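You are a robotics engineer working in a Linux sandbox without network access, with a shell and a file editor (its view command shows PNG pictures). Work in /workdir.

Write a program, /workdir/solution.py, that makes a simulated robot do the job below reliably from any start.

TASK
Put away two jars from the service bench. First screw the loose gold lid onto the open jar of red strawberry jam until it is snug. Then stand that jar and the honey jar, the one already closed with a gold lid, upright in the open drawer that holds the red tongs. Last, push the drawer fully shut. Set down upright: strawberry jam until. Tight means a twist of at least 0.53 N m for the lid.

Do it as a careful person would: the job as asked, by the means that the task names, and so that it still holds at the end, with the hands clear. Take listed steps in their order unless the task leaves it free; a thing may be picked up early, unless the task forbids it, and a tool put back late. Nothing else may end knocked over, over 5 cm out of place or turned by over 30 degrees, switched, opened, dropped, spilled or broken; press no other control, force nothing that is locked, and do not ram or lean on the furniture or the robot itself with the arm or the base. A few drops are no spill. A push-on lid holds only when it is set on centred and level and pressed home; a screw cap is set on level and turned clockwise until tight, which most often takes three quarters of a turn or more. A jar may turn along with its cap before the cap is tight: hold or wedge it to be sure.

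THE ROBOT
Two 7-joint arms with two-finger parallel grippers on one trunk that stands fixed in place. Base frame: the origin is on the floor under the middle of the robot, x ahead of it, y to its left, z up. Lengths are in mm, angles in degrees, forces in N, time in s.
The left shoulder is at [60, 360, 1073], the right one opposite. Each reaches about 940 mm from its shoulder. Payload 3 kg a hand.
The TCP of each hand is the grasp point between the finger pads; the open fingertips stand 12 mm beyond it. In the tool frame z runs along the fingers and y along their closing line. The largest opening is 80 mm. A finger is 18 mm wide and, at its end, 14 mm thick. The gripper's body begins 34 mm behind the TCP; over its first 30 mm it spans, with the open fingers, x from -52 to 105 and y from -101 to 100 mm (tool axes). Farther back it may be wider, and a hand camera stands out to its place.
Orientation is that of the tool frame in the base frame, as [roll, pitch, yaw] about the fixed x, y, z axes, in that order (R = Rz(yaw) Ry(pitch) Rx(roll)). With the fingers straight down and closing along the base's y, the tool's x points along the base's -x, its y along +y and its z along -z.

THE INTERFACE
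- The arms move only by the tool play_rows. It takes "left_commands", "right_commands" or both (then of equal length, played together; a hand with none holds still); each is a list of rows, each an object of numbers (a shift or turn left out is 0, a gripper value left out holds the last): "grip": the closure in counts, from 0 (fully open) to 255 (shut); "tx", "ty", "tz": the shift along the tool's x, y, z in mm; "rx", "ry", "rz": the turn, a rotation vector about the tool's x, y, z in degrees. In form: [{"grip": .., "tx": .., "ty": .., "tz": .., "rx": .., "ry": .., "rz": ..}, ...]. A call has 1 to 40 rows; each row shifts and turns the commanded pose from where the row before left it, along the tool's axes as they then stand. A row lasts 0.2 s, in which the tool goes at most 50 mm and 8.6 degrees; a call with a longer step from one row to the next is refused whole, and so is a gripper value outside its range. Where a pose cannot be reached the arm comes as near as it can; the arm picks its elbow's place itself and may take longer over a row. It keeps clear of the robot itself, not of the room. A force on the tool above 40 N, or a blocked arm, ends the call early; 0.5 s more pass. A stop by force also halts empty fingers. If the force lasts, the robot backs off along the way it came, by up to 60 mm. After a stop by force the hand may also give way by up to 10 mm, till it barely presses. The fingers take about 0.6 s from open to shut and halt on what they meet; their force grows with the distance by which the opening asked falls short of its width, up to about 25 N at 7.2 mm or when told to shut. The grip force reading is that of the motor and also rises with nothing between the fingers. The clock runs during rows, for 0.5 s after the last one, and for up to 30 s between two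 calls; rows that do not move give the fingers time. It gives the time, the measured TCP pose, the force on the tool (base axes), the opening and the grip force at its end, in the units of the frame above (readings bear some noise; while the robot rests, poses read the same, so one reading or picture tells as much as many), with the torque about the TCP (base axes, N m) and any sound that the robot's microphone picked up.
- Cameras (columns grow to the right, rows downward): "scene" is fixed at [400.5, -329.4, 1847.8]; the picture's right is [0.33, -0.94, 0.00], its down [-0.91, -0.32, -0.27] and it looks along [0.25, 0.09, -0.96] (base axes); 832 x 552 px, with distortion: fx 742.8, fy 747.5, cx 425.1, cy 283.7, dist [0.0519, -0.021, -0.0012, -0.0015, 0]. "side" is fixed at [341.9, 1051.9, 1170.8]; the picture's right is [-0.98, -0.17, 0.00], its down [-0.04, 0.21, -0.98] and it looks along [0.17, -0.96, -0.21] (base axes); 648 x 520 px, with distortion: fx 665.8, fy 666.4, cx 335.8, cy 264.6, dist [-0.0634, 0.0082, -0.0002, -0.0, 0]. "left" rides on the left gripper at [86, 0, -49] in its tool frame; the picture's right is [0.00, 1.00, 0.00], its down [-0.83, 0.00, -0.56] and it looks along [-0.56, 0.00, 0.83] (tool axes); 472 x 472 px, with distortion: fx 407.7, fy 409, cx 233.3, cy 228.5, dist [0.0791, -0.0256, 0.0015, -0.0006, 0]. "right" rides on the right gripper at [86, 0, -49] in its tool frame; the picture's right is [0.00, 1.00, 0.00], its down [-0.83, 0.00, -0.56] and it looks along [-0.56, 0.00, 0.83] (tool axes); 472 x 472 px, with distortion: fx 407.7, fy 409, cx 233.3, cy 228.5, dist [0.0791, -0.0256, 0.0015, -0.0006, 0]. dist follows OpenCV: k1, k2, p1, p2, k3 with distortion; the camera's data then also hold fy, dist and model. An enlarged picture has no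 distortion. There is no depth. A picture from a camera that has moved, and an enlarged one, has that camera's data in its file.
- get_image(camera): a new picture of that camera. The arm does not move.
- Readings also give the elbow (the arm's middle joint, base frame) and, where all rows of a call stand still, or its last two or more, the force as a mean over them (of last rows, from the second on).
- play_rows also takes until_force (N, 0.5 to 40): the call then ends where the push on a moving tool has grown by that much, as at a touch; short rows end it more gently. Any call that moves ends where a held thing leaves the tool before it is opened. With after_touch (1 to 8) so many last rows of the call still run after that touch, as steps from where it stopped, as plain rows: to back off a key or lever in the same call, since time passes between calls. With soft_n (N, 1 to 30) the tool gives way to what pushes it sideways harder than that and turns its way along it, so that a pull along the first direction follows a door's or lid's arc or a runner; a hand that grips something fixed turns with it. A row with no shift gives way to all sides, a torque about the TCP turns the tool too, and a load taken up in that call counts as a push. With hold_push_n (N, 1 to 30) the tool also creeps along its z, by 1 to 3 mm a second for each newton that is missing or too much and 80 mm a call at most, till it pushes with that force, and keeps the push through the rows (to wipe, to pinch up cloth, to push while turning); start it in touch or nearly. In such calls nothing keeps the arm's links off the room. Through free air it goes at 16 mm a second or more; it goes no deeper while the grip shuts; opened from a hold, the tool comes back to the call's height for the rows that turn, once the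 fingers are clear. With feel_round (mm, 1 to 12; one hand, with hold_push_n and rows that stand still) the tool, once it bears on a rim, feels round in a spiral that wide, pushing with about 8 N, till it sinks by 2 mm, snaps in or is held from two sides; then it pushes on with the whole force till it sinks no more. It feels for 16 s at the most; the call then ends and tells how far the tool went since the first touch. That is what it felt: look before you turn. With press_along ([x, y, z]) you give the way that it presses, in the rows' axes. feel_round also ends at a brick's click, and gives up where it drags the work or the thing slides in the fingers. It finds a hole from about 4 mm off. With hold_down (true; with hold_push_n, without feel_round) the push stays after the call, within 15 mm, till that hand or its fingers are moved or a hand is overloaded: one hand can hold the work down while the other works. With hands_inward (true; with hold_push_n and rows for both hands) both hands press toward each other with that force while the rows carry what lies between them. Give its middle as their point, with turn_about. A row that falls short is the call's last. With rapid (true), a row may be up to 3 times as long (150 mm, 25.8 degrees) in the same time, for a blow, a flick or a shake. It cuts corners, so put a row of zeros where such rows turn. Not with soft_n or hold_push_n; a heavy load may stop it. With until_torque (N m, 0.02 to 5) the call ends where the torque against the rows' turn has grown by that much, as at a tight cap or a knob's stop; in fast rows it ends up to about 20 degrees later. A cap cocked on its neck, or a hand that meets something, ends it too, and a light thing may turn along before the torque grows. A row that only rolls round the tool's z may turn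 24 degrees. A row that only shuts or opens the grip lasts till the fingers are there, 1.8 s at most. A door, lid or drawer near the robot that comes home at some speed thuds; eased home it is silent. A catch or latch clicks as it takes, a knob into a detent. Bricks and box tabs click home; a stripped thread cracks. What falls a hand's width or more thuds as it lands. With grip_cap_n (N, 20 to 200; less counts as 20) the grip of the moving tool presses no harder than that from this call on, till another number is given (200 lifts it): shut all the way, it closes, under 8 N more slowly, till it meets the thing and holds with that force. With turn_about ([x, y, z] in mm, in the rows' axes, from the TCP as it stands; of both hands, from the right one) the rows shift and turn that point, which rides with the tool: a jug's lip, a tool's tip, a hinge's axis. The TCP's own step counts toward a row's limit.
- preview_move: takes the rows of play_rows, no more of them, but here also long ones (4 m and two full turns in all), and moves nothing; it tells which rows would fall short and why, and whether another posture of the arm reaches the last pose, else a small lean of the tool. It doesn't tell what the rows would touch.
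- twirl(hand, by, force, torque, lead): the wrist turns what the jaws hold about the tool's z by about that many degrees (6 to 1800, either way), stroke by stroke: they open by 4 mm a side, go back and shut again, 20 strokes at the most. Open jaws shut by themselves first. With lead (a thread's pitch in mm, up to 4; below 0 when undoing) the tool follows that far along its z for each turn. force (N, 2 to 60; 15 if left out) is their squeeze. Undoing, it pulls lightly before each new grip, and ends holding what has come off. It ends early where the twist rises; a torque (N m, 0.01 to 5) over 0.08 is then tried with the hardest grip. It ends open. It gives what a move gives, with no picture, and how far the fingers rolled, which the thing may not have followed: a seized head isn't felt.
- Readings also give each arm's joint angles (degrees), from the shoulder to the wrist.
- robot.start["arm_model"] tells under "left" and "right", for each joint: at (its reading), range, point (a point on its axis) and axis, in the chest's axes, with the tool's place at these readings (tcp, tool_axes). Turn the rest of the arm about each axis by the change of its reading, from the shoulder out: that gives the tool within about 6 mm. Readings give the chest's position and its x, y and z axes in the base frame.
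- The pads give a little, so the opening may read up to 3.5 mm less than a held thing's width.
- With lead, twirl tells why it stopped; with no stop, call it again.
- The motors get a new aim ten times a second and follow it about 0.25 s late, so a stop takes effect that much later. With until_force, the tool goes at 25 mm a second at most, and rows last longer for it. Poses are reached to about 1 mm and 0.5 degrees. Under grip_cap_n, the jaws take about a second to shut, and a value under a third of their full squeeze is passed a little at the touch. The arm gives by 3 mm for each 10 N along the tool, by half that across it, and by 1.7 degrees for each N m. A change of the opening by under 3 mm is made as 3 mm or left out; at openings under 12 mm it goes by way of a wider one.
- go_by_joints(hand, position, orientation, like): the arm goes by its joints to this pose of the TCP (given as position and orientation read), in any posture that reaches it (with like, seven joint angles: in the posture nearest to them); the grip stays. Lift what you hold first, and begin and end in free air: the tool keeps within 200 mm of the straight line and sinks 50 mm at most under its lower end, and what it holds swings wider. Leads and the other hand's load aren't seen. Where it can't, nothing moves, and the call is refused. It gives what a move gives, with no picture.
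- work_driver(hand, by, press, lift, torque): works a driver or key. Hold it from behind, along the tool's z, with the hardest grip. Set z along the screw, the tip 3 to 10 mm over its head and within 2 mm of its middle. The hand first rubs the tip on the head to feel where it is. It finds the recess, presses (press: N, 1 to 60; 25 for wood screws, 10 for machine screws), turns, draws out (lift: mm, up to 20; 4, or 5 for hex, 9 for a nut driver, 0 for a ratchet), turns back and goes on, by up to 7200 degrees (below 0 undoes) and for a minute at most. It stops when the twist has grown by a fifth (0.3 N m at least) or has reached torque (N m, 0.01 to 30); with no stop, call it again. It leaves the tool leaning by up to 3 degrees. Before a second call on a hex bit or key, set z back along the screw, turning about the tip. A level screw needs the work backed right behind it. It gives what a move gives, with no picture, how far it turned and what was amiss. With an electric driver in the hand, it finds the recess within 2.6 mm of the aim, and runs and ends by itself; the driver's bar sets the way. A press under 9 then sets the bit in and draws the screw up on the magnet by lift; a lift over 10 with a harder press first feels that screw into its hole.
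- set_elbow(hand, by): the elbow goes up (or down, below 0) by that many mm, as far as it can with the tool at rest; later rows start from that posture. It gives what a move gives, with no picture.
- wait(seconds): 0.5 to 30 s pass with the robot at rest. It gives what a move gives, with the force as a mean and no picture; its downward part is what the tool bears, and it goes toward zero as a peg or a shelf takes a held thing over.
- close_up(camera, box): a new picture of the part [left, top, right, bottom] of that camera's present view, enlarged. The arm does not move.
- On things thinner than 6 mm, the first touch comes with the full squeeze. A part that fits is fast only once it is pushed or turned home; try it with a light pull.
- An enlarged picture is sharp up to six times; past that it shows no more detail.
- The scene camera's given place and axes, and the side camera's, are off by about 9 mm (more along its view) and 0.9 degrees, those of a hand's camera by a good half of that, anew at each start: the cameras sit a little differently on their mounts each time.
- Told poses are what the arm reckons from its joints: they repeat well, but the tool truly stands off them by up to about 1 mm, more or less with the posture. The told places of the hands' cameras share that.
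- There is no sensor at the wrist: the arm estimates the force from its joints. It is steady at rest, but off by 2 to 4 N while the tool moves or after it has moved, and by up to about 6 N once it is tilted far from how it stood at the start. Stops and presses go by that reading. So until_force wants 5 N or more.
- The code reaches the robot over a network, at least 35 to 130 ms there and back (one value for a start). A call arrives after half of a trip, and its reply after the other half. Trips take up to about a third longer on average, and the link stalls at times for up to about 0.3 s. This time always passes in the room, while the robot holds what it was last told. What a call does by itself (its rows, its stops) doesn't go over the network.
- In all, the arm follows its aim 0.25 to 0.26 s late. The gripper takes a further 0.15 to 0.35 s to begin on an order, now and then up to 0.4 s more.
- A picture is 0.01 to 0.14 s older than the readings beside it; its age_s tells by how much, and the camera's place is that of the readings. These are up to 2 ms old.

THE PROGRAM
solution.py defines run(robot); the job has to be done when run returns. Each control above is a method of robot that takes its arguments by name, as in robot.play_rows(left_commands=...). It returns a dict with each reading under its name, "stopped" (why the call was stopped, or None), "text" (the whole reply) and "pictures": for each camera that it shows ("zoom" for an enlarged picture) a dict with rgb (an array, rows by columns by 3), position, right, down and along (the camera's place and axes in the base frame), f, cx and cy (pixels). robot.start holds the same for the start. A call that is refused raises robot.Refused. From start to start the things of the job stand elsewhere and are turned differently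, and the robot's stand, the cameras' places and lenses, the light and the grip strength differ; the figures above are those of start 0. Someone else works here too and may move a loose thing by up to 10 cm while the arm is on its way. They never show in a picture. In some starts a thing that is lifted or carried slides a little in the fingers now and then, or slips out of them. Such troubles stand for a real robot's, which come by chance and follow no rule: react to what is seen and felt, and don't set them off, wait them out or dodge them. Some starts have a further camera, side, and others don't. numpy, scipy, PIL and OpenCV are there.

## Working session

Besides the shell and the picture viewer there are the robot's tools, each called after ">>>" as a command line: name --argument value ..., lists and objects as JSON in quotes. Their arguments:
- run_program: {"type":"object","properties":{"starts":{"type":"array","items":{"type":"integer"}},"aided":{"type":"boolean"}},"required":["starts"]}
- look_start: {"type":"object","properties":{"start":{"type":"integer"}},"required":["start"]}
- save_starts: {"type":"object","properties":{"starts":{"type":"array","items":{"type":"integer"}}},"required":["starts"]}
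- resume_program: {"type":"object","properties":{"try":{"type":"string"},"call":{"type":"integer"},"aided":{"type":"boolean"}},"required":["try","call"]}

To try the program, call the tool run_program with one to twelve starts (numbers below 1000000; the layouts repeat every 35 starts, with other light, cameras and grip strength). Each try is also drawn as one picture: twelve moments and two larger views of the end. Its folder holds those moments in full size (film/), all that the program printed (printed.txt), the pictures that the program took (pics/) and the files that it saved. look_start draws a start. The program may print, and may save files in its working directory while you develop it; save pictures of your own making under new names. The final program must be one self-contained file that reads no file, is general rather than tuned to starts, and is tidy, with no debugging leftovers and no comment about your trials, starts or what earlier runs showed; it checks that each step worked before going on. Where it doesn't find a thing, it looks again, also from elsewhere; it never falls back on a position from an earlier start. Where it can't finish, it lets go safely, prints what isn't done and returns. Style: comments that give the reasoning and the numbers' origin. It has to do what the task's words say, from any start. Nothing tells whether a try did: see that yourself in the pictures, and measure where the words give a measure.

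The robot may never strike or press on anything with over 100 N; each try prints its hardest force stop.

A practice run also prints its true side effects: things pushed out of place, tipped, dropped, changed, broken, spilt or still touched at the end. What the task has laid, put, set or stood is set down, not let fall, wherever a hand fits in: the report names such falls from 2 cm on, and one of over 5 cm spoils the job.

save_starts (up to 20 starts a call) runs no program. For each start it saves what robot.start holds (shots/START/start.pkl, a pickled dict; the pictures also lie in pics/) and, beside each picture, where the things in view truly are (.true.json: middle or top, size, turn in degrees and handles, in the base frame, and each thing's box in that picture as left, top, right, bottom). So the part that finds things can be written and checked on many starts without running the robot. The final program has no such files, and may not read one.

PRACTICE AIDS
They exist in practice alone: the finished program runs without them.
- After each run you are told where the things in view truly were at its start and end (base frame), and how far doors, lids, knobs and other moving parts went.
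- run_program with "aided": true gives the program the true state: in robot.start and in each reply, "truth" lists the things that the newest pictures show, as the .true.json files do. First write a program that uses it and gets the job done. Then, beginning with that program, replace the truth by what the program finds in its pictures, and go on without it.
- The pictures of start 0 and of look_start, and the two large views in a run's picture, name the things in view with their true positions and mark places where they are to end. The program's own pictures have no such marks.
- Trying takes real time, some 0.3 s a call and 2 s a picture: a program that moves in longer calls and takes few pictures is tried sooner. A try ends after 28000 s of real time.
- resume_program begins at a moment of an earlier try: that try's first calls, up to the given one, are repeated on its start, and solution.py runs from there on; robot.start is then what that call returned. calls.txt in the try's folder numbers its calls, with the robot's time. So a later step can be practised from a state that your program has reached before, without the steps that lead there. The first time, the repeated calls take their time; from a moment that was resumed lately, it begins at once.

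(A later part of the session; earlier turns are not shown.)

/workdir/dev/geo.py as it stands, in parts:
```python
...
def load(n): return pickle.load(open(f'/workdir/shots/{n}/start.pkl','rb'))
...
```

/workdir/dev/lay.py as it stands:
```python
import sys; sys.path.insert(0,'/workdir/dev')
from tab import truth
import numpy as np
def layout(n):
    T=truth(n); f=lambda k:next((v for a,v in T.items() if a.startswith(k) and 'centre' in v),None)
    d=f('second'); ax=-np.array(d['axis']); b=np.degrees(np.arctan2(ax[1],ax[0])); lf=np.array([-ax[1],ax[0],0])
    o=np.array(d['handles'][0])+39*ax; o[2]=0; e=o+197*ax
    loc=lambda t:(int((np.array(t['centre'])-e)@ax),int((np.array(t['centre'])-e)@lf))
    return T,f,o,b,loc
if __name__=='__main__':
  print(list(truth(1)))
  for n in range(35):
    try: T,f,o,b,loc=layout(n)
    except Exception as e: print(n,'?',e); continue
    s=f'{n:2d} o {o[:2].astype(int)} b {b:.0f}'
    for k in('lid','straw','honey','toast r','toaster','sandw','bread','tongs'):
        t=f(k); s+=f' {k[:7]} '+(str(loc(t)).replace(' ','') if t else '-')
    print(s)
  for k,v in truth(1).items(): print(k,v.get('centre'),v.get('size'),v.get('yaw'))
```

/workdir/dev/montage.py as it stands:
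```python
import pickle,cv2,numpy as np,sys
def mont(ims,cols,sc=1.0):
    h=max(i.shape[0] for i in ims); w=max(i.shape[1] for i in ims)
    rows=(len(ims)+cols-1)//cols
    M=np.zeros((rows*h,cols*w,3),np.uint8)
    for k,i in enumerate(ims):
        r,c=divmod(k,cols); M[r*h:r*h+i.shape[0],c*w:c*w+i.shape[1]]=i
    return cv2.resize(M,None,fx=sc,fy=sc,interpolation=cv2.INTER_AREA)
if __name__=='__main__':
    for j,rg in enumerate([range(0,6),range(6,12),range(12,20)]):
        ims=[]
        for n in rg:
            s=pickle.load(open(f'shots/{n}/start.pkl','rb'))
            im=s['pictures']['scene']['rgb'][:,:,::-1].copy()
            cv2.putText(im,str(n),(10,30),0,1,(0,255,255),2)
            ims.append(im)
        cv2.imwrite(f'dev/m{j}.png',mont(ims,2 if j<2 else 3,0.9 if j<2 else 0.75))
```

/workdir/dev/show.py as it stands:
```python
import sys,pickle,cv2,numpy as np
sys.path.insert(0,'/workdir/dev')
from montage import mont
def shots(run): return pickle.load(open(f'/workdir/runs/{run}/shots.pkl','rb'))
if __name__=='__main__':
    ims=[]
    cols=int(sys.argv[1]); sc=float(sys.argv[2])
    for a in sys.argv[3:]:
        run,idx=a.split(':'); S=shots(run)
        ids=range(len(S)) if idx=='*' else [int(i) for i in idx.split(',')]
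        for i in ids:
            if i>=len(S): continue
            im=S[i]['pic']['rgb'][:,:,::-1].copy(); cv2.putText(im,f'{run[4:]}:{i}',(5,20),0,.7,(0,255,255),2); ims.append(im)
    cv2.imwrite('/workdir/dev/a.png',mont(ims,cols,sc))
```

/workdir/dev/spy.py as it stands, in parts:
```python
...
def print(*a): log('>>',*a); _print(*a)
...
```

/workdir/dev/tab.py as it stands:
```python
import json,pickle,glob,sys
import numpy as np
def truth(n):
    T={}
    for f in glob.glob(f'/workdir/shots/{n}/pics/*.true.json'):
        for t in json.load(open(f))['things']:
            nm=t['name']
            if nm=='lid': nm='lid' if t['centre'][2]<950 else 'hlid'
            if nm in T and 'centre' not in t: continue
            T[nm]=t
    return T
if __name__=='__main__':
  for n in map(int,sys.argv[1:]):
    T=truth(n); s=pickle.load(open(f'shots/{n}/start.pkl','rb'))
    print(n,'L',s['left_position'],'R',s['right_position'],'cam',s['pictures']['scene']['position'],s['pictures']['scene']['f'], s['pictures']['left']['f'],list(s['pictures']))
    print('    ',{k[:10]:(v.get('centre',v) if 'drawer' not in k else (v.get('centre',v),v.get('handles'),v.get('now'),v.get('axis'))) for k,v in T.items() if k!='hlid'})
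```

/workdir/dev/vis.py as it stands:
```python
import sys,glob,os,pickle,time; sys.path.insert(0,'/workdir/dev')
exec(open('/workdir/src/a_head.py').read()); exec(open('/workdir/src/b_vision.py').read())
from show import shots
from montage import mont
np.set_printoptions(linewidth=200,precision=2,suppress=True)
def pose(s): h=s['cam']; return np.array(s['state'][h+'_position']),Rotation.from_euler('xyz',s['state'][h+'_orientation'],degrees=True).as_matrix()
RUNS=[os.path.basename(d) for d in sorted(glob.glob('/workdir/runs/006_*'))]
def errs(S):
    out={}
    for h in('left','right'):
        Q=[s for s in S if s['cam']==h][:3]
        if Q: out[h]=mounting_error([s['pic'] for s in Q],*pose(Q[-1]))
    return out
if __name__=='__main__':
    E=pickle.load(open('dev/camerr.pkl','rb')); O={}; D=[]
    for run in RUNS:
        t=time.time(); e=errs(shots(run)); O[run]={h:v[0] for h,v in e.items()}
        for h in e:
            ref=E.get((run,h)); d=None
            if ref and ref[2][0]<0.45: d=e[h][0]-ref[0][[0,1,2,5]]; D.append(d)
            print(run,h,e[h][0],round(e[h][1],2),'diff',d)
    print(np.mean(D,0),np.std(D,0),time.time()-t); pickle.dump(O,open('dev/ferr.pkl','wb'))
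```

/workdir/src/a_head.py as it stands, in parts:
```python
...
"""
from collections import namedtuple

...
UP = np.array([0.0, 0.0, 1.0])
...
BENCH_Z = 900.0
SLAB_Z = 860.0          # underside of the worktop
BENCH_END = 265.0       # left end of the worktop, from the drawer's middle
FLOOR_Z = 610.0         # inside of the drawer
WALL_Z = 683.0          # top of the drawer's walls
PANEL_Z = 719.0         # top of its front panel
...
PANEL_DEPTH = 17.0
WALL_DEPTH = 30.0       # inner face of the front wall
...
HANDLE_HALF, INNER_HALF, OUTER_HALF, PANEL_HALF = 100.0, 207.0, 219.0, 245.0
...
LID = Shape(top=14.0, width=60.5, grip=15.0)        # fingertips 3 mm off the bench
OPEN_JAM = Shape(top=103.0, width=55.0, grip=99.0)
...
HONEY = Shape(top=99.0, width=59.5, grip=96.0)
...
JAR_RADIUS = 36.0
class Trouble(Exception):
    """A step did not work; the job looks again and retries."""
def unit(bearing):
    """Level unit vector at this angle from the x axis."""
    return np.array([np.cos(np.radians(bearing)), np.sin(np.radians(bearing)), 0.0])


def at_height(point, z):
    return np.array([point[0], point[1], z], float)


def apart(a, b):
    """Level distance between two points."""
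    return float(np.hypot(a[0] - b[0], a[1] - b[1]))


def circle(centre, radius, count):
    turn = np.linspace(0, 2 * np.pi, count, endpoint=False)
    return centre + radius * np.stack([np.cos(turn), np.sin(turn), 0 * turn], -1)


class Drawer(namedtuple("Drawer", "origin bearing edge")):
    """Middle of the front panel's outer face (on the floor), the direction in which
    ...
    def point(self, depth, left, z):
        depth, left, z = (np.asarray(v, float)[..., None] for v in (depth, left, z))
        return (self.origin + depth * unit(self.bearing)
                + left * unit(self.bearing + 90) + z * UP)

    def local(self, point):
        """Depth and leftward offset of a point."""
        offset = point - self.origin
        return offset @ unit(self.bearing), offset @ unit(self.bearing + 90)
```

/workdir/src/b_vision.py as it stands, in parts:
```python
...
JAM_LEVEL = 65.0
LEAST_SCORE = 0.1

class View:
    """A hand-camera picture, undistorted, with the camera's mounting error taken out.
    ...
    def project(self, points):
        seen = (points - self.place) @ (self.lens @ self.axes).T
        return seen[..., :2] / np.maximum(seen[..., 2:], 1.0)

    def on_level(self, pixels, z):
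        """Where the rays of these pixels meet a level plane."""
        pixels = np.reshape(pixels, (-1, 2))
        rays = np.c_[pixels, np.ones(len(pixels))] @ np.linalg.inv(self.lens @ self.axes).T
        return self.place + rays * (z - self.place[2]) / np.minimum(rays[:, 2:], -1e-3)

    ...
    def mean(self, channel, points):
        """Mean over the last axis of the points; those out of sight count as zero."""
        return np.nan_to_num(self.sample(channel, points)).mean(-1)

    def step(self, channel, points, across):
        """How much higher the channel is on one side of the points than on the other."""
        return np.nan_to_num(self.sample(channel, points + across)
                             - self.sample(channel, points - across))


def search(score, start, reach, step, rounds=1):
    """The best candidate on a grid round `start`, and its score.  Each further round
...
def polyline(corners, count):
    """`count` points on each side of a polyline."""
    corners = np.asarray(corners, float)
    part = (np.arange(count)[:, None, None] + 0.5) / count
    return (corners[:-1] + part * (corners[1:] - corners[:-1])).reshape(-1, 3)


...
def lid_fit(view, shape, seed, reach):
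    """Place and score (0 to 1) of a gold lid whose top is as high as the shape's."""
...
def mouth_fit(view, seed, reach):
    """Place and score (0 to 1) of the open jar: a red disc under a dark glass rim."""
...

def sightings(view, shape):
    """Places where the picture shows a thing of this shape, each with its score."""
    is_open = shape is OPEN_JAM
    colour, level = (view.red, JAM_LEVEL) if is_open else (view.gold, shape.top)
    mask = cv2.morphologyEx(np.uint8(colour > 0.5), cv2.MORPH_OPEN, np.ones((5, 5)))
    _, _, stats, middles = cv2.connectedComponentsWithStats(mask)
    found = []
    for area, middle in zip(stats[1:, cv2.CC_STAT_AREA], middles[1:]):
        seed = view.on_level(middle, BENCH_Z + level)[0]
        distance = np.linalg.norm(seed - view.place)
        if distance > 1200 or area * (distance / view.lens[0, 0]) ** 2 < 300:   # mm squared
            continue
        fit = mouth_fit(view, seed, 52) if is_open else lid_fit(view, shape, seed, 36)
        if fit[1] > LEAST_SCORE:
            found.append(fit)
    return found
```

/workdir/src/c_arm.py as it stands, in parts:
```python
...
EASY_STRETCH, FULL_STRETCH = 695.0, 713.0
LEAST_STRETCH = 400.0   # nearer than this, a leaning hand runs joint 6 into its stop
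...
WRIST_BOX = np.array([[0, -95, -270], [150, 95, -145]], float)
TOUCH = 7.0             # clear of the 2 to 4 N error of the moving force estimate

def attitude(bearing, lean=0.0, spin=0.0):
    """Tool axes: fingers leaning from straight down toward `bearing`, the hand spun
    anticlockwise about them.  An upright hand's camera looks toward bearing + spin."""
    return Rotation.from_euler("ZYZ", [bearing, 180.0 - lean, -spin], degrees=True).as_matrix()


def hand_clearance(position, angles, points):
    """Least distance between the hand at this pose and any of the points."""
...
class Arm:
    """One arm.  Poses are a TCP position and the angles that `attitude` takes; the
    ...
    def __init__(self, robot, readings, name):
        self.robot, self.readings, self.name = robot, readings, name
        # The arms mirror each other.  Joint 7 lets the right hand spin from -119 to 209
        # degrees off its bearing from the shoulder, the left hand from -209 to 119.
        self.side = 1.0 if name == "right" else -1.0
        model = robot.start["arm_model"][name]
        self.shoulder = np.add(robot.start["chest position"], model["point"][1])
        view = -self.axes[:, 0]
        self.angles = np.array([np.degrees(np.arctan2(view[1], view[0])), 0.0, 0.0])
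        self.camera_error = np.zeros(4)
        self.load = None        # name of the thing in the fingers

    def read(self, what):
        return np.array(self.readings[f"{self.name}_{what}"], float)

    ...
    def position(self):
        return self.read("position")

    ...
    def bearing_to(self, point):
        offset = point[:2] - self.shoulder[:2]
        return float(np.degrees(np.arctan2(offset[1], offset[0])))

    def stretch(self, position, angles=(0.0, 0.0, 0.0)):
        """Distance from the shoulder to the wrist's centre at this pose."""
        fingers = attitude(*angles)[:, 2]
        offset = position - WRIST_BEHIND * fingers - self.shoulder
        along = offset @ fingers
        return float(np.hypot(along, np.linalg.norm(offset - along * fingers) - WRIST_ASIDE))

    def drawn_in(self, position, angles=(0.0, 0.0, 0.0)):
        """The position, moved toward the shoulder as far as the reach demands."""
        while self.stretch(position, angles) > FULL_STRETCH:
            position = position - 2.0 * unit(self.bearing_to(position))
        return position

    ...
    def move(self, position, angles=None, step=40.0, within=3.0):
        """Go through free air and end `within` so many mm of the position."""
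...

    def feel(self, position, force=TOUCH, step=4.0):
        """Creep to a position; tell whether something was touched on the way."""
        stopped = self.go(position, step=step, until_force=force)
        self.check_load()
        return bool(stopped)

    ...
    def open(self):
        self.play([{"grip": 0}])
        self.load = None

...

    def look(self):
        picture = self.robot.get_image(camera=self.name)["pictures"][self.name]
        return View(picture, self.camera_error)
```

```bash
cd /workdir && python3 - <<'EOF'
s=open('/workdir/src/b_vision.py').read()
i=s.index('def sightings')
s=s[:i]+'''def sightings(view, shape):
    """Places where the picture shows a thing of this shape, each with its score."""
    is_open = shape is OPEN_JAM
    colour, level = (view.red, JAM_LEVEL) if is_open else (view.gold, shape.top)
    mask = cv2.morphologyEx(np.uint8(colour > 0.5), cv2.MORPH_OPEN, np.ones((5, 5)))
    _, _, stats, middles = cv2.connectedComponentsWithStats(mask)
    found = []
    for area, middle in zip(stats[1:, cv2.CC_STAT_AREA], middles[1:]):
        seed = view.on_level(middle, BENCH_Z + level)[0]
        distance = np.linalg.norm(seed - view.place)
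        # Specks under a tenth of a lid's area, and things far beyond reach, don't count.
        if distance > 1200 or area * (distance / view.lens[0, 0]) ** 2 < 300:
            continue
        if is_open:
            place, score = mouth_fit(view, seed, 52)
        else:
            place, score = lid_fit(view, shape, seed, 36)
            rival = HONEY if shape is LID else LID
            seed = view.on_level(view.project(place + shape.top * UP), BENCH_Z + rival.top)[0]
            if lid_fit(view, rival, seed, 8)[1] > score:
                continue
        if score > LEAST_SCORE and all(apart(place, other) > 20 for other, _ in found):
            found.append((place, score))
    return found


def tongs_points(view):
    """Thin red streaks in the picture, as points on the drawer's floor."""
    mask = np.uint8(view.red > 0.3)
    broad = cv2.dilate(cv2.morphologyEx(mask, cv2.MORPH_OPEN, np.ones((13, 13))), np.ones((15, 15)))
    pixels = np.argwhere(mask > broad)[:, ::-1]
    return view.on_level(pixels, FLOOR_Z + 10)


def bench_edge(views):
    """The worktop's front edge, where wood meets the greyer floor and cabinets, as the
    bearing of its inward normal and its distance from the robot."""
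    along = np.linspace(-700, 700, 71)[:, None]

    def score(lines, margin):
        inward, left = unit(lines[:, 0])[:, None], unit(lines[:, 0] + 90)[:, None]
        points = lines[:, 1, None, None] * inward + along * left
        total = 0
        for view in views:
            # From in front, the worktop's face hides its top edge's background.
            in_front = (inward @ view.place)[..., None] < lines[:, 1, None, None]
            edge = points + np.where(in_front, SLAB_Z, BENCH_Z) * UP
            total += np.clip(view.step(view.yellow, edge, margin * inward), -0.2, 0.2).mean(-1)
        return total

    line, _ = search(lambda c: score(c, 25), (0, 600), (72, 320), (3, 20))
    return search(lambda c: score(c, 6), line, (4, 30), (0.5, 4), 2)[0]


def drawer_score(views, poses, margin):
    """How well the drawer's outline at each pose (x, y, bearing) follows picture edges."""
    lines = [([(0, -PANEL_HALF, PANEL_Z), (0, PANEL_HALF, PANEL_Z)], 16, (-1, 0)),
             ([(PANEL_DEPTH, -PANEL_HALF, PANEL_Z), (PANEL_DEPTH, PANEL_HALF, PANEL_Z)], 16, (1, 0))]
    for side in (-1, 1):
        lines += [([(0, side * PANEL_HALF, PANEL_Z), (PANEL_DEPTH, side * PANEL_HALF, PANEL_Z)],
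                   3, (0, side))]
        lines += [([(WALL_DEPTH, side * half, WALL_Z), (170, side * half, WALL_Z)], 6, (0, side * way))
                  for half, way in ((INNER_HALF, -1), (OUTER_HALF, 1))]
    points = np.concatenate([polyline(ends, count) for ends, count, _ in lines])
    outward = np.concatenate([np.tile([*way, 0], (count, 1)) for _, count, way in lines])
    turns = Rotation.from_euler("z", -poses[:, 2:], degrees=True).as_matrix()
    points, outward = points @ turns + (poses * [1, 1, 0])[:, None], outward @ turns
    # The tops of panel and walls face the lamps, so they outshine what lies beside them.
    return sum(np.clip(view.step(view.light, points, -margin * outward), -0.1, 0.25).mean(-1)
               for view in views) / len(views)


def find_drawer(views):
    """The open drawer round the red tongs, or None."""
    bearing, distance = bench_edge(views)
    inward, left = unit(bearing), unit(bearing + 90)
    tongs = np.concatenate([tongs_points(view) for view in views])
    tongs = tongs[np.abs(tongs @ inward - distance + 100) < 150]
    if len(tongs) < 100:
        return None

    def poses(offsets):
        return offsets @ np.array([inward, left]) + [0, 0, bearing]

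    # The tongs lie within the drawer's inside, and that bounds the search for its front.
    middle = np.median(tongs @ np.array([inward, left]).T, axis=0)
    offset, _ = search(lambda c: drawer_score(views, poses(c), 4), middle - (150, 0), (120, 120), (4, 4))
    origin = poses(offset) * [1, 1, 0]
    return Drawer(origin, bearing, distance - origin @ inward)


def refit_drawer(view, drawer):
    """The drawer's pose from a picture taken straight above it, and the fit's score."""
    pose, _ = search(lambda c: drawer_score([view], c, 3.5), (*drawer.origin[:2], drawer.bearing),
                     (21, 21, 2), (3, 3, 0.5))
    pose, score = search(lambda c: drawer_score([view], c, 2), pose, (3, 3, 0.5), (1, 1, 0.25), 2)
    origin = at_height(pose, 0)
    return Drawer(origin, pose[2], drawer.edge - drawer.local(origin)[0]), score
'''
s=s.replace('LEAST_SCORE = 0.1','LEAST_SCORE = 0.3')
open('/workdir/src/b_vision.py','w').write(s)
s=open('/workdir/src/a_head.py').read()
s=s.replace('''    """Level unit vector at this angle from the x axis."""
    return np.array([np.cos(np.radians(bearing)), np.sin(np.radians(bearing)), 0.0])''','''    """Level unit vectors at these angles from the x axis."""
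    turn = np.radians(bearing)
    return np.stack([np.cos(turn), np.sin(turn), 0 * turn], -1)''')
s=s.replace('''    turn = np.linspace(0, 2 * np.pi, count, endpoint=False)
    return centre + radius * np.stack([np.cos(turn), np.sin(turn), 0 * turn], -1)''','''    return centre + radius * unit(np.linspace(0, 360, count, endpoint=False))''')
open('/workdir/src/a_head.py','w').write(s)
EOF
cat > dev/v4.py <<'EOF'
from vis import *
ims=[]
for run in RUNS:
    S=shots(run); FE={h:v[0] for h,v in errs(S).items()}; t=S[-1]['mem']['drawer']; V=[View(s['pic'],FE[s['cam']]) for s in S[:7]]
    ax=-np.array(t['axis']); b=np.degrees(np.arctan2(ax[1],ax[0])); T=Drawer(at_height(t['handles'][0],0)+39*unit(b),b,197)
    t0=time.time(); D=find_drawer(V[:6]); t1=time.time()
    if D is None: print(run,None); continue
    D2,sc=refit_drawer(V[6],D); tg=np.array(D2.local(tongs_points(V[6]))).T; tg=tg[(tg[:,0]>30)&(tg[:,0]<260)&(abs(tg[:,1])<207)]
    print(run,np.array(T.local(D.origin)),round(D.bearing-b,2),round(D.edge),'|',np.array(T.local(D2.origin)),round(D2.bearing-b,2),round(D2.edge),round(sc,3),round(t1-t0,1),len(tg),tg.min(0),tg.max(0))
EOF
python3 dev/v4.py; python3 dev/v3.py
```

```text
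006_start0 [-4.9   0.73] 0.75 201 | [-3.4   3.73] 0.62 199 0.211 0.3 1141 [ 128.79 -138.31] [258.2  142.78]
006_start11 [-8.03 -0.56] 0.0 205 | [-5.53 -1.56] 0.0 203 0.217 0.3 972 [ 127.67 -137.71] [199.03 141.19]
006_start14 [-3.39  7.08] 0.0 206 | [-1.39  1.58] 0.38 204 0.21 0.3 1122 [ 128.92 -138.29] [256.92 143.15]
006_start2 [1.6  1.65] -0.5 201 | [-0.4   3.15] 0.38 203 0.22 0.3 1032 [ 128.86 -138.93] [259.37 141.52]
006_start22 [0.93 4.71] 0.5 204 | [1.43 1.71] 0.25 203 0.21 0.3 1020 [ 129.41 -138.21] [200.76 142.89]
006_start24 [ 0.56 -3.03] -0.75 199 | [ 1.56 -1.03] -0.25 198 0.212 0.3 987 [ 130.27 -137.62] [200.72 142.51]
006_start25 [-3.74 -4.69] -1.0 204 | [-5.24 -0.19] -0.25 206 0.216 0.3 962 [ 128.66 -137.76] [256.94 141.27]
006_start3 [-3.44 -2.39] 0.0 202 | [-1.94 -0.89] -0.38 201 0.174 0.3 1030 [ 129.74 -138.52] [199.38 141.32]
006_start30 [-3.83  0.34] -0.5 204 | [-2.77 -0.72] 0.12 202 0.208 0.3 1243 [ 128.4  -138.94] [259.42 142.32]
006_start4 [ 1.   -0.72] -0.25 203 | [2.06 1.05] -0.25 202 0.198 0.3 1186 [ 129.49 -139.23] [259.84 143.05]
006_start7 [104.35   2.23] -0.25 101 | [94.35  5.23] 0.12 111 0.082 0.3 1142 [  34.29 -139.1 ] [105.39 142.61]
006_start9 [-3.91 -3.41] -0.25 204 | [-1.91 -2.91] -0.12 202 0.219 0.3 984 [ 129.59 -136.75] [198.54 142.66]
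MISS honey 006_start11 2
MISS lid 006_start3 5
MISS lid 006_start3 10
[(0.39, 'lid', '25', 7, (83, 181)), (0.39, 'lid', '11', 2, (270, 190))]
[(0.79, 'jam', '24', 1, (-20, -12)), (0.78, 'jam', '25', 5, (-44, 24)), (0.59, 'jam', '22', 1, (4, 20)), (0.55, 'jam', '0', 5, (-50, 72)), (0.54, 'jam', '0', 3, (128, 1255)), (0.53, 'jam', '22', 7, (-27, 18)), (0.46, 'jam', '25', 2, (-45, -14)), (0.43, 'jam', '4', 5, (-172, 530))]
[(0.32, 'honey', '2', 0, (-23, -834)), (0.3, 'honey', '7', 3, (120, 472))]
lid survey 32 score min/med 0.42 0.75 bias [-0.63 -0.53] sd [4.6  3.63] max [12.57  6.36] worst [('7', 5, 0.42), ('11', 2, 0.53), ('14', 5, 0.54)]
lid close 26 score min/med 0.45 0.88 bias [-0.91 -0.13] sd [0.99 0.77] max [2.74 1.64] worst [('4', 10, 0.45), ('2', 8, 0.71), ('7', 11, 0.73)]
jam survey 25 score min/med 0.77 0.92 bias [-2.24 -0.89] sd [4.43 3.63] max [10.6   7.83] worst [('3', 5, 0.77), ('24', 2, 0.79), ('24', 5, 0.79)]
jam close 12 score min/med 0.75 0.83 bias [-0.04  0.02] sd [1.   0.75] max [1.85 1.46] worst [('4', 10, 0.75), ('4', 9, 0.81), ('0', 9, 0.81)]
jam lean 6 score min/med 0.76 0.81 bias [-0.14 -0.  ] sd [0.6 0.7] max [1.33 1.07] worst [('25', 9, 0.76), ('30', 9, 0.81), ('22', 9, 0.81)]
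honey survey 22 score min/med 0.46 0.68 bias [-1.74 -0.17] sd [6.39 4.12] max [14.33  8.4 ] worst [('2', 2, 0.46), ('11', 5, 0.47), ('2', 5, 0.48)]
honey close 12 score min/med 0.71 0.94 bias [-0.43  0.03] sd [0.48 0.62] max [0.99 1.35] worst [('3', 10, 0.71), ('7', 11, 0.86), ('0', 12, 0.87)]
honey lean 5 score min/med 0.68 0.81 bias [-0.66  0.32] sd [0.94 0.95] max [2.34 1.58] worst [('11', 11, 0.68), ('25', 10, 0.68), ('2', 11, 0.81)]
```

```bash
cd /workdir && python3 - <<'EOF'
s=open('/workdir/src/b_vision.py').read()
i=s.index('def drawer_score')
s=s[:i]+'''def guess_drawer(views):
    """Roughly where the drawer round the red tongs is, or None."""
    bearing, distance = bench_edge(views)
    inward = unit(bearing)
    tongs = np.concatenate([tongs_points(view) for view in views])
    tongs = tongs[np.abs(tongs @ inward - distance + 100) < 150]
    if len(tongs) < 100:
        return None
    origin = at_height(np.median(tongs, axis=0), 0) - 170 * inward
    return Drawer(origin, bearing, distance - origin @ inward)


def drawer_fit(view, guess):
    """The drawer in a picture taken from above it, or None."""
    # Edges as (depth, left, height) at both ends, points on each, and their outward side.
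    lines = [([(depth, -PANEL_HALF, PANEL_Z), (depth, PANEL_HALF, PANEL_Z)], 16, (way, 0))
             for depth, way in ((0, -1), (PANEL_DEPTH, 1))]
    for side in (-1, 1):
        lines += [([(0, side * PANEL_HALF, PANEL_Z), (PANEL_DEPTH, side * PANEL_HALF, PANEL_Z)],
                   3, (0, side))]
        lines += [([(WALL_DEPTH, side * half, WALL_Z), (170, side * half, WALL_Z)], 6, (0, side * way))
                  for half, way in ((INNER_HALF, -1), (OUTER_HALF, 1))]
    points = np.concatenate([polyline(ends, count) for ends, count, _ in lines])
    outward = np.concatenate([np.tile([*way, 0], (count, 1)) for _, count, way in lines])

    def score(poses, margin):
        # The tops of panel and walls face the lamps, so they outshine what lies beside them.
        turns = Rotation.from_euler("z", -poses[:, 2:], degrees=True).as_matrix()
        placed = points @ turns + (poses * [1, 1, 0])[:, None]
        return np.clip(view.step(view.light, placed, -margin * outward @ turns), -0.1, 0.25).mean(-1)

    pose, _ = search(lambda c: score(c, 4), (*guess.origin[:2], guess.bearing), (130, 130, 2), (4, 4, 1))
    pose, fit = search(lambda c: score(c, 2), pose, (4, 4, 1), (1, 1, 0.25), 2)
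    if fit < 0.12:      # half of what full contrast all round would give
        return None
    origin = at_height(pose, 0)
    return Drawer(origin, pose[2], guess.edge - guess.local(origin)[0])
'''
open('/workdir/src/b_vision.py','w').write(s)
EOF
cat > dev/v4.py <<'EOF'
from vis import *
import vis
for run in RUNS:
    S=shots(run); FE={h:v[0] for h,v in errs(S).items()}; t=S[-1]['mem']['drawer']; V=[View(s['pic'],FE[s['cam']]) for s in S[:7]]
    ax=-np.array(t['axis']); b=np.degrees(np.arctan2(ax[1],ax[0])); T=Drawer(at_height(t['handles'][0],0)+39*unit(b),b,197)
    ee=[]
    for z in (860,870,880):
        vis.SLAB_Z=z; D=guess_drawer(V[:6]); ee.append(round(T.local(D.point(D.edge,0,0))[0]))
    t0=time.time(); D2=drawer_fit(V[6],D); t1=time.time()
    print(run,np.array(T.local(D.origin)),round(D.bearing-b,2),ee,'|',np.array(T.local(D2.origin)),round(D2.bearing-b,2),round(D2.edge),round(t1-t0,1))
EOF
python3 dev/v4.py
```

```text
006_start0 [-14.46  20.74] 0.75 [196, 192, 188] | [-3.46  3.74] 0.62 191 0.2
006_start11 [-12.03  19.44] 0.0 [197, 193, 187] | [-5.53 -1.56] 0.0 193 0.2
006_start14 [-3.39 -0.92] 0.0 [203, 195, 189] | [-1.39  1.58] 0.38 190 0.2
006_start2 [-1.3  20.96] -0.25 [203, 198, 194] | [-0.3   2.96] 0.5 194 0.2
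006_start22 [-4.11 24.79] 0.5 [204, 196, 188] | [1.39 1.79] 0.25 187 0.2
006_start24 [-1.87 17.15] -0.75 [200, 196, 192] | [ 1.63 -0.85] -0.25 190 0.2
006_start25 [-6.25 16.25] -1.0 [201, 195, 189] | [-5.25 -0.25] -0.25 194 0.2
006_start3 [-3.44 17.61] 0.0 [199, 195, 191] | [-1.94 -0.89] -0.38 193 0.2
006_start30 [-9.32 13.47] 0.0 [200, 199, 195] | [-2.6  -0.32] 0.0 198 0.2
006_start4 [-4.13 17.46] 0.0 [204, 197, 189] | [1.89 0.84] -0.12 187 0.2
006_start7 [-3.11 14.64] -0.25 [205, 204, 199] | [0.39 5.64] 0.0 199 0.2
006_start9 [-7.34 15.95] 0.0 [200, 193, 189] | [-1.84 -3.05] -0.12 191 0.2
```

```bash
cd /workdir && sed -i 's/^SLAB_Z = 860.0 /SLAB_Z = 868.0 /' src/a_head.py && python3 - <<'EOF'
s=open('/workdir/src/c_arm.py').read()
s=s.replace('''TOUCH = 7.0 ''','''SAFE_Z = 1200.0         # hands pass over everything on the bench at this height
TOUCH = 7.0 ''')
s=s.replace("self.camera_error = np.zeros(4)","self.camera_error = None")
s=s.replace('''    def feel(self,''','''    def swing(self, position, angles, joints=None):
        """Go by the joints, high over the bench.  Straight moves let the elbow drift toward
        a joint's stop; this brings back the plain posture, with the elbow on top."""
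        bearing = self.bearing_to(position)
        if joints is None:
            joints = [self.side * bearing, 20, 0, 80, 0, 80 - angles[1],
                      self.side * (bearing - angles[0] - angles[2])]
        turn = Rotation.from_matrix(attitude(*angles)).as_euler("xyz", degrees=True)
        try:
            reply = self.robot.go_by_joints(hand=self.name, position=[float(v) for v in position],
                                            orientation=turn.tolist(), like=[float(v) for v in joints])
        except self.robot.Refused:
            self.move(position, angles)
            return
        self.readings.update(reply)
        if reply["stopped"]:
            raise Trouble(f"the {self.name} arm was stopped: {reply['stopped']}")
        self.angles = np.array(angles, float)

    def rise(self):
        if self.position[2] < SAFE_Z - 10:
            self.move(self.drawn_in(at_height(self.position, SAFE_Z), self.angles), within=15)

    def travel(self, position, angles):
        """Take the empty hand to a pose from above."""
        self.rise()
        self.swing(self.drawn_in(at_height(position, max(position[2], SAFE_Z)), angles), angles)
        if position[2] < SAFE_Z:
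            self.move(position)

    def park(self):
        """Stand beside the shoulder, out of the other arm's way."""
        place = np.array([300.0, -self.side * 500, 1300])
        if np.linalg.norm(place - self.position) > 20:
            self.travel(place, (0, 0, 0))

    def feel(self,''')
s=s.replace('''    def look(self):
        picture = self.robot.get_image(camera=self.name)["pictures"][self.name]
        return View(picture, self.camera_error)
''','''    def picture(self):
        return self.robot.get_image(camera=self.name)["pictures"][self.name]

    def look(self):
        return View(self.picture(), self.camera_error)
''')
open('/workdir/src/c_arm.py','w').write(s)
EOF
cat > src/d_bench.py <<'EOF'
# ------------------------------------------------------------------------- planning

Shift = namedtuple("Shift", "name arm angles spot")
LEAST_ROOM = 10.0       # between the hand and a bystander: the error of a distant sighting
CARRY = 20.0            # loads travel this far over the bench, so a slip does no harm


class Bench:
    """What stands where on the worktop, and how the hands can get at it."""

    def __init__(self, arms):
        self.arms = arms
        self.shapes = {"lid": LID, "jam jar": OPEN_JAM, "honey jar": HONEY}
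        self.places = {}
        self.spots = []         # bare places near the front edge

    def grip(self, name, place, angles=(0.0, 0.0, 0.0)):
        """The TCP's position for holding a thing that stands at a place."""
        lean = np.radians(angles[1])
        fingertips = 12 * np.cos(lean) + 9 * np.sin(lean)
        return place + max(self.shapes[name].grip, fingertips + 3) * UP

    def others(self, name):
        return [other for other in self.places if other != name]

    def room(self, name, position, angles):
        """Clearance between the hand and the things other than the named one."""
        points = [circle(self.places[other] + height * UP, radius, 16)
                  for other in self.others(name)
                  for height in np.arange(self.shapes[other].top, 0, -20)
                  for radius in (15, JAR_RADIUS if height < 85 else 31)]
        return hand_clearance(position, angles, np.concatenate(points)) if points else np.inf

    def can_grasp(self, name, arm, place, angles, stretch=EASY_STRETCH):
        """Clearance for coming in along the fingers to a thing at a place, else zero."""
        grip, fingers = self.grip(name, place, angles), attitude(*angles)[:, 2]
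        if not (LEAST_STRETCH if angles[1] else 0) < arm.stretch(grip, angles) < stretch:
            return 0.0
        room = min(self.room(name, grip - back * fingers, angles) for back in (0, 35, 70))
        return room if room > LEAST_ROOM else 0.0

    def grasps(self, name, arm, leans=(0,)):
        """The attitudes in which the arm can take a thing, best first."""
        place = self.places[name]
        bearing = arm.bearing_to(place)
        rated = []
        for lean in leans:
            # An upright hand must have room in joint 7 to look from the opposite side too.
            # A leaning one keeps its camera on top, clear of the bench.
            for spin in (180,) if lean else (*range(-90, 16, 15), *range(75, 181, 15)):
                angles = (bearing, lean, arm.side * spin)
                room = self.can_grasp(name, arm, place, angles)
                if room:
                    rated.append((lean + abs(spin) / 20 - min(room, 30), angles))
        return [angles for _, angles in sorted(rated)]

    def is_handy(self, name, arm):
        """Whether the arm can work on the thing with an upright hand."""
        # Fingers that turn above the jam jar sweep 62 mm round it, at the honey's height.
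        crowded = (name == "jam jar" and "honey jar" in self.places
                   and apart(self.places[name], self.places["honey jar"]) < 110)
        return not crowded and bool(self.grasps(name, arm))

    def way_is_clear(self, name, arm, angles, spot):
        """Whether a thing can be carried straight to a spot, just over the bench."""
        for part in np.linspace(0.1, 1, 10):
            place = self.places[name] + part * (spot - self.places[name])
            turned = (arm.bearing_to(place), *angles[1:])
            if self.room(name, self.grip(name, place, turned) + CARRY * UP, turned) < LEAST_ROOM:
                return False
            for other in self.others(name):
                least = min(2 * JAR_RADIUS + 20, apart(self.places[name], self.places[other]))
                if apart(place, self.places[other]) < least:
                    return False
        return bool(self.can_grasp(name, arm, spot, turned))

    def best_shift(self, name, cost):
        """The cheapest move of a thing to a free spot, by either arm, or None."""
        start = self.places[name]
        # Leaning further, the hand's back would scrape the bench beside the flat lid.
        leans = (0, 20, 35) if name == "lid" else (0, 20, 35, 50, 62)
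        holds = [(arm, angles) for arm in self.arms for angles in self.grasps(name, arm, leans)]
        holds.sort(key=lambda hold: hold[1][1])

        def total(spot):
            gap = min([apart(spot, self.places[other]) for other in self.others(name)] + [170])
            return cost(spot) + apart(spot, start) + 3 * (170 - gap) + (np.inf if gap < 125 else 0)

        for spot in sorted(self.spots, key=total):
            if total(spot) >= cost(start):
                break
            for arm, angles in holds:
                turned = (arm.bearing_to(spot), *angles[1:])
                if self.can_grasp(name, arm, spot, turned) and self.way_is_clear(name, arm, angles, spot):
                    return Shift(name, arm, angles, spot)
        return None

    def next_shift(self, name, arm):
        """A move that brings a thing nearer to being handy for the arm, or None."""
        place = self.places[name]

        def beyond_reach(spot):
            excess = arm.stretch(self.grip(name, spot)) - (EASY_STRETCH - 20)
            return (300 + 4 * excess if excess > 0 else 0) + (600 if apart(spot, place) < 30 else 0)

        shift = self.best_shift(name, beyond_reach)
        if shift:
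            return shift
        # It is hemmed in: clear the lanes along which the hands would come.
        lanes = [place - back * unit(each.bearing_to(place))
                 for each in self.arms for back in (0, 80, 160, 240)]

        def in_the_way(spot):
            return 8 * max(0, 200 - min(apart(spot, point) for point in lanes))

        for other in sorted(self.others(name), key=lambda other: -in_the_way(self.places[other])):
            shift = self.best_shift(other, in_the_way)
            if shift:
                return shift
        return None


EOF
cat > dev/plan.py <<'EOF'
import sys,pickle,time; sys.path.insert(0,'/workdir/dev')
for f in('a_head','b_vision','c_arm','d_bench'): exec(open(f'/workdir/src/{f}.py').read())
from lay import layout
class Rb: pass
rb=Rb(); rb.start=pickle.load(open('shots/1/start.pkl','rb'))
rng=np.random.default_rng(int(sys.argv[1])); jit=float(sys.argv[2]); bad=0; N=0
for n in range(35):
    T,f,o,b,loc=layout(n); D=Drawer(o,b,197); arms=[Arm(rb,dict(rb.start),h) for h in('right','left')]; B=Bench(arms)
    lid=f('lid'); lid=at_height(lid['centre'],900) if lid else {0:D.point(291,-74,900),22:D.point(291,-250,900),31:D.point(291,-100,900)}[n]
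    B.places={'lid':lid,'jam jar':at_height(f('straw')['centre'],900),'honey jar':at_height(f('honey')['centre'],900)}
    if jit:
        for _ in range(100):
            k=list(B.places)[rng.integers(3)]; p=B.places[k]+unit(rng.uniform(0,360))*rng.uniform(30,jit); d,l=D.local(p)
            if 232<d<500 and l<228 and min(apart(p,B.places[o]) for o in B.others(k))>80: B.places[k]=p; break
    B.spots=[D.point(197+d,l,900) for d in range(55,190,20) for l in range(-800,210,20)]
    t=time.time(); out=[]
    def reach(a): return min(a.stretch(D.point(82,l,714)) for l in(-110,110))<EASY_STRETCH
    def bring(name,a):
        global N
        for _ in range(5):
            if B.is_handy(name,a): return True
            s=B.next_shift(name,a)
            if s is None: break
            N+=1; out.append(f'{s.name[:3]}:{s.arm.name[0]}{s.angles[1]}>{apart(s.spot,B.places[s.name]):.0f}'); B.places[s.name]=s.spot
        out.append('FAIL '+name); return False
    cost=lambda a,names:sum(max(0,a.stretch(B.grip(k,B.places[k]))-EASY_STRETCH)+200*(not B.is_handy(k,a)) for k in names)
    U=min([a for a in arms if reach(a)],key=lambda a:cost(a,['lid','jam jar'])); out.append('U='+U.name[0])
    ok=bring('jam jar',U) and bring('lid',U) and B.is_handy('jam jar',U)
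    del B.places['lid'],B.places['jam jar']
    H=min([a for a in arms if reach(a)],key=lambda a:cost(a,['honey jar'])); out.append('H='+H.name[0]); ok&=bring('honey jar',H); bad+=not ok
    if not jit or not ok or len(out)>5: print(n,*out,'' if ok else 'BAD',f'{time.time()-t:.1f}s')
print('bad',bad,'shifts',N)
EOF
python3 dev/plan.py 0 0; for i in 1 2 3 4; do python3 dev/plan.py $i 100; done
```

```text
0 U=r H=r  0.1s
1 U=r H=l  0.1s
2 U=r H=l hon:r35>116  0.2s
3 U=r jam:r20>54 H=r  0.2s
4 U=r jam:r0>181 H=r FAIL honey jar BAD 0.3s
5 U=r jam:r35>131 H=l  0.2s
6 U=r jam:r50>198 H=l  0.1s
7 U=r hon:r0>117 H=r  0.4s
8 U=r H=l  0.1s
9 U=r H=l hon:l20>88  0.2s
10 U=r H=l  0.2s
11 U=r H=l hon:l20>91  0.2s
12 U=r jam:r20>60 H=r  0.1s
13 U=l jam:l20>229 H=l  0.2s
14 U=r jam:r35>106 H=l  0.1s
15 U=r jam:r20>187 H=l  0.1s
16 U=r H=r  0.1s
17 U=r jam:r20>89 H=l  0.2s
18 U=r H=l hon:r20>84  0.2s
19 U=r jam:r35>122 H=l  0.1s
20 U=r H=l  0.1s
21 U=r H=r  0.1s
22 U=r jam:r50>148 H=r hon:r35>120  0.2s
23 U=r jam:r35>144 H=l  0.2s
24 U=l jam:l50>288 H=l  0.2s
25 U=r lid:r0>405 hon:l20>46 FAIL jam jar H=l hon:l20>57 BAD 0.3s
26 U=r jam:r35>208 H=l  0.1s
27 U=r H=r  0.1s
28 U=r jam:r20>33 H=l  0.2s
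29 U=r jam:r20>121 H=l  0.2s
30 U=l jam:r20>98 H=l  0.2s
31 U=r jam:r35>130 H=l hon:l20>31  0.2s
32 U=r H=r  0.1s
33 U=r lid:l0>32 H=l  0.2s
34 U=r jam:r20>133 H=l  0.1s
bad 2 shifts 30
4 U=r H=r FAIL honey jar BAD 0.2s
22 U=r jam:r50>197 jam:r20>40 jam:r20>40 jam:r20>40 jam:r20>40 FAIL jam jar H=r hon:r35>120 BAD 0.4s
25 U=r hon:l20>78 lid:l35>238 FAIL jam jar H=l hon:l20>82 BAD 0.3s
bad 3 shifts 31
4 U=r H=r FAIL honey jar BAD 0.1s
17 U=l jam:r20>194 jam:r0>40 jam:r0>40 jam:r0>40 jam:r0>40 FAIL jam jar H=l BAD 0.2s
22 U=r jam:r50>145 hon:r35>117 lid:r20>75 H=r hon:r35>120  0.2s
25 U=r lid:r0>375 hon:l20>46 FAIL jam jar H=l hon:l20>57 BAD 0.2s
bad 3 shifts 33
4 U=r jam:r0>181 H=r FAIL honey jar BAD 0.2s
22 U=r jam:r50>151 jam:r20>120 hon:r35>137 lid:r20>91 H=r hon:r35>122 BAD 0.2s
25 U=r lid:r20>326 hon:l20>46 FAIL jam jar H=l hon:l20>57 BAD 0.1s
33 U=l jam:r20>176 jam:r0>40 jam:r0>40 jam:r0>40 jam:r0>40 FAIL jam jar H=l BAD 0.4s
bad 4 shifts 37
4 U=r jam:r0>181 H=r FAIL honey jar BAD 0.2s
bad 1 shifts 30
```

```bash
cd /workdir && python3 - <<'EOF'
s=open('/workdir/src/d_bench.py').read()
s=s.replace('''    def can_grasp(self, name, arm, place, angles, stretch=EASY_STRETCH):
        """Clearance for coming in along the fingers to a thing at a place, else zero."""
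        grip, fingers = self.grip(name, place, angles), attitude(*angles)[:, 2]
        if not (LEAST_STRETCH if angles[1] else 0) < arm.stretch(grip, angles) < stretch:
            return 0.0
''','''    def can_grasp(self, name, arm, place, angles, slack=0.0):
        """Clearance for coming in along the fingers to a thing at a place, else zero."""
        grip, fingers = self.grip(name, place, angles), attitude(*angles)[:, 2]
        # No lean reaches further than the last, so it is given the benefit of the doubt.
        most = FULL_STRETCH + 20 if angles[1] == LEANS[-1] else EASY_STRETCH + slack
        if not (LEAST_STRETCH if angles[1] else 0) < arm.stretch(grip, angles) < most:
            return 0.0
''')
s=s.replace('''leans = (0, 20, 35) if name == "lid" else (0, 20, 35, 50, 62)''','''leans = LEANS[:3] if name == "lid" else LEANS''')
s=s.replace('''CARRY = 20.0 ''','''LEANS = (0, 20, 35, 50, 62)     # at the last, shoulder, wrist and TCP stand in one line
CARRY = 20.0 ''')
s=s.replace('''        def beyond_reach(spot):
            excess = arm.stretch(self.grip(name, spot)) - (EASY_STRETCH - 20)
            return (300 + 4 * excess if excess > 0 else 0) + (600 if apart(spot, place) < 30 else 0)

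        shift = self.best_shift(name, beyond_reach)
''','''        def excess(spot):
            return arm.stretch(self.grip(name, spot)) - (EASY_STRETCH - 12)

        def awkward(spot):
            if excess(spot) > 0:
                return 500 + 4 * excess(spot)
            return 800 if apart(spot, place) < 30 else 0

        shift = self.best_shift(name, awkward)
''')
s=s.replace('''            if shift:
                return shift
        return None

''','''            if shift:
                return shift
        return None

    def plan(self, names, arm):
        """The moves that make all the named things handy for the arm, or None."""
        trial, shifts = copy.copy(self), []
        while len(shifts) < 6:
            unhandy = [name for name in names if not trial.is_handy(name, arm)]
            if not unhandy:
                return shifts
            shift = trial.next_shift(unhandy[0], arm)
            if not shift:
                break
            trial.places = {**trial.places, shift.name: shift.spot}
            shifts.append(shift)
        return None

''')
s=s.replace('''        return bool(self.can_grasp(name, arm, spot, turned))

    def best_shift''','''        return True

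    def best_shift''')
open('/workdir/src/d_bench.py','w').write(s)
s=open('/workdir/src/a_head.py').read()
s=s.replace('from collections import','import copy\nfrom collections import')
open('/workdir/src/a_head.py','w').write(s)
s=open('/workdir/dev/plan.py').read()
i=s.index("    def bring(")
s=s[:i].replace('range(55,190,20)','range(48,190,20)')+'''    ok=True
    for names in(['jam jar','lid'],['honey jar']):
        P=[(B.plan(names,a),a) for a in arms if reach(a)]; P=[p for p in P if p[0] is not None]
        if not P: ok=False; out.append('FAIL '+names[0]+str({k:np.int32(D.local(v))-[197,0] for k,v in B.places.items()})); break
        sh,a=min(P,key=lambda p:len(p[0])); out.append('U='+a.name[0])
        for s in sh: N+=1; out.append(f'{s.name[:3]}:{s.arm.name[0]}{s.angles[1]}>{apart(s.spot,B.places[s.name]):.0f}'); B.places[s.name]=s.spot
        for k in names: del B.places[k]
    bad+=not ok
    if not ok or len(out)>4 or (not jit and len(out)>3): print(n,*out,'' if ok else 'BAD',f'{time.time()-t:.1f}s')
print('bad',bad,'shifts',N)
'''
open('/workdir/dev/plan.py','w').write(s)
EOF
python3 dev/plan.py 0 0; for i in 1 2 3 4 5 6 7 8; do python3 dev/plan.py $i 100; done
```

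```text
4 U=r jam:r0>181 U=r hon:r62>172  0.3s
22 U=r jam:r50>152 U=r hon:r35>107  1.6s
25 U=r jam:r62>173 U=r hon:r20>74  0.5s
31 U=r jam:r35>117 U=r hon:l20>199  0.3s
bad 0 shifts 30
22 FAIL jam jar{'lid': array([ 136, -331]), 'jam jar': array([ 199, -386]), 'honey jar': array([ 175, -136])} BAD 1.2s
25 U=r jam:r62>173 hon:l20>111 U=r hon:l20>172  0.5s
bad 1 shifts 26
22 U=r jam:r50>152 hon:r35>118 lid:r20>65 U=r hon:r35>122  0.8s
bad 0 shifts 30
22 U=r jam:r50>152 hon:r35>138 lid:r20>91 U=r hon:r35>126  0.6s
25 U=r jam:r62>182 lid:r20>45 U=r hon:r20>74  0.7s
bad 0 shifts 34
4 U=r jam:r0>181 FAIL honey jar{'honey jar': array([287, 164])} BAD 0.2s
bad 1 shifts 30
bad 0 shifts 31
3 U=r jam:r20>67 hon:l0>176 lid:r20>33 U=l  0.4s
4 U=r jam:r0>181 FAIL honey jar{'honey jar': array([262, 206])} BAD 0.2s
22 U=r jam:r50>152 hon:r35>130 U=r hon:r35>120  1.7s
bad 1 shifts 35
22 U=r jam:r50>152 hon:r35>118 lid:r20>64 U=r hon:r35>122  0.8s
bad 0 shifts 33
bad 0 shifts 27
```

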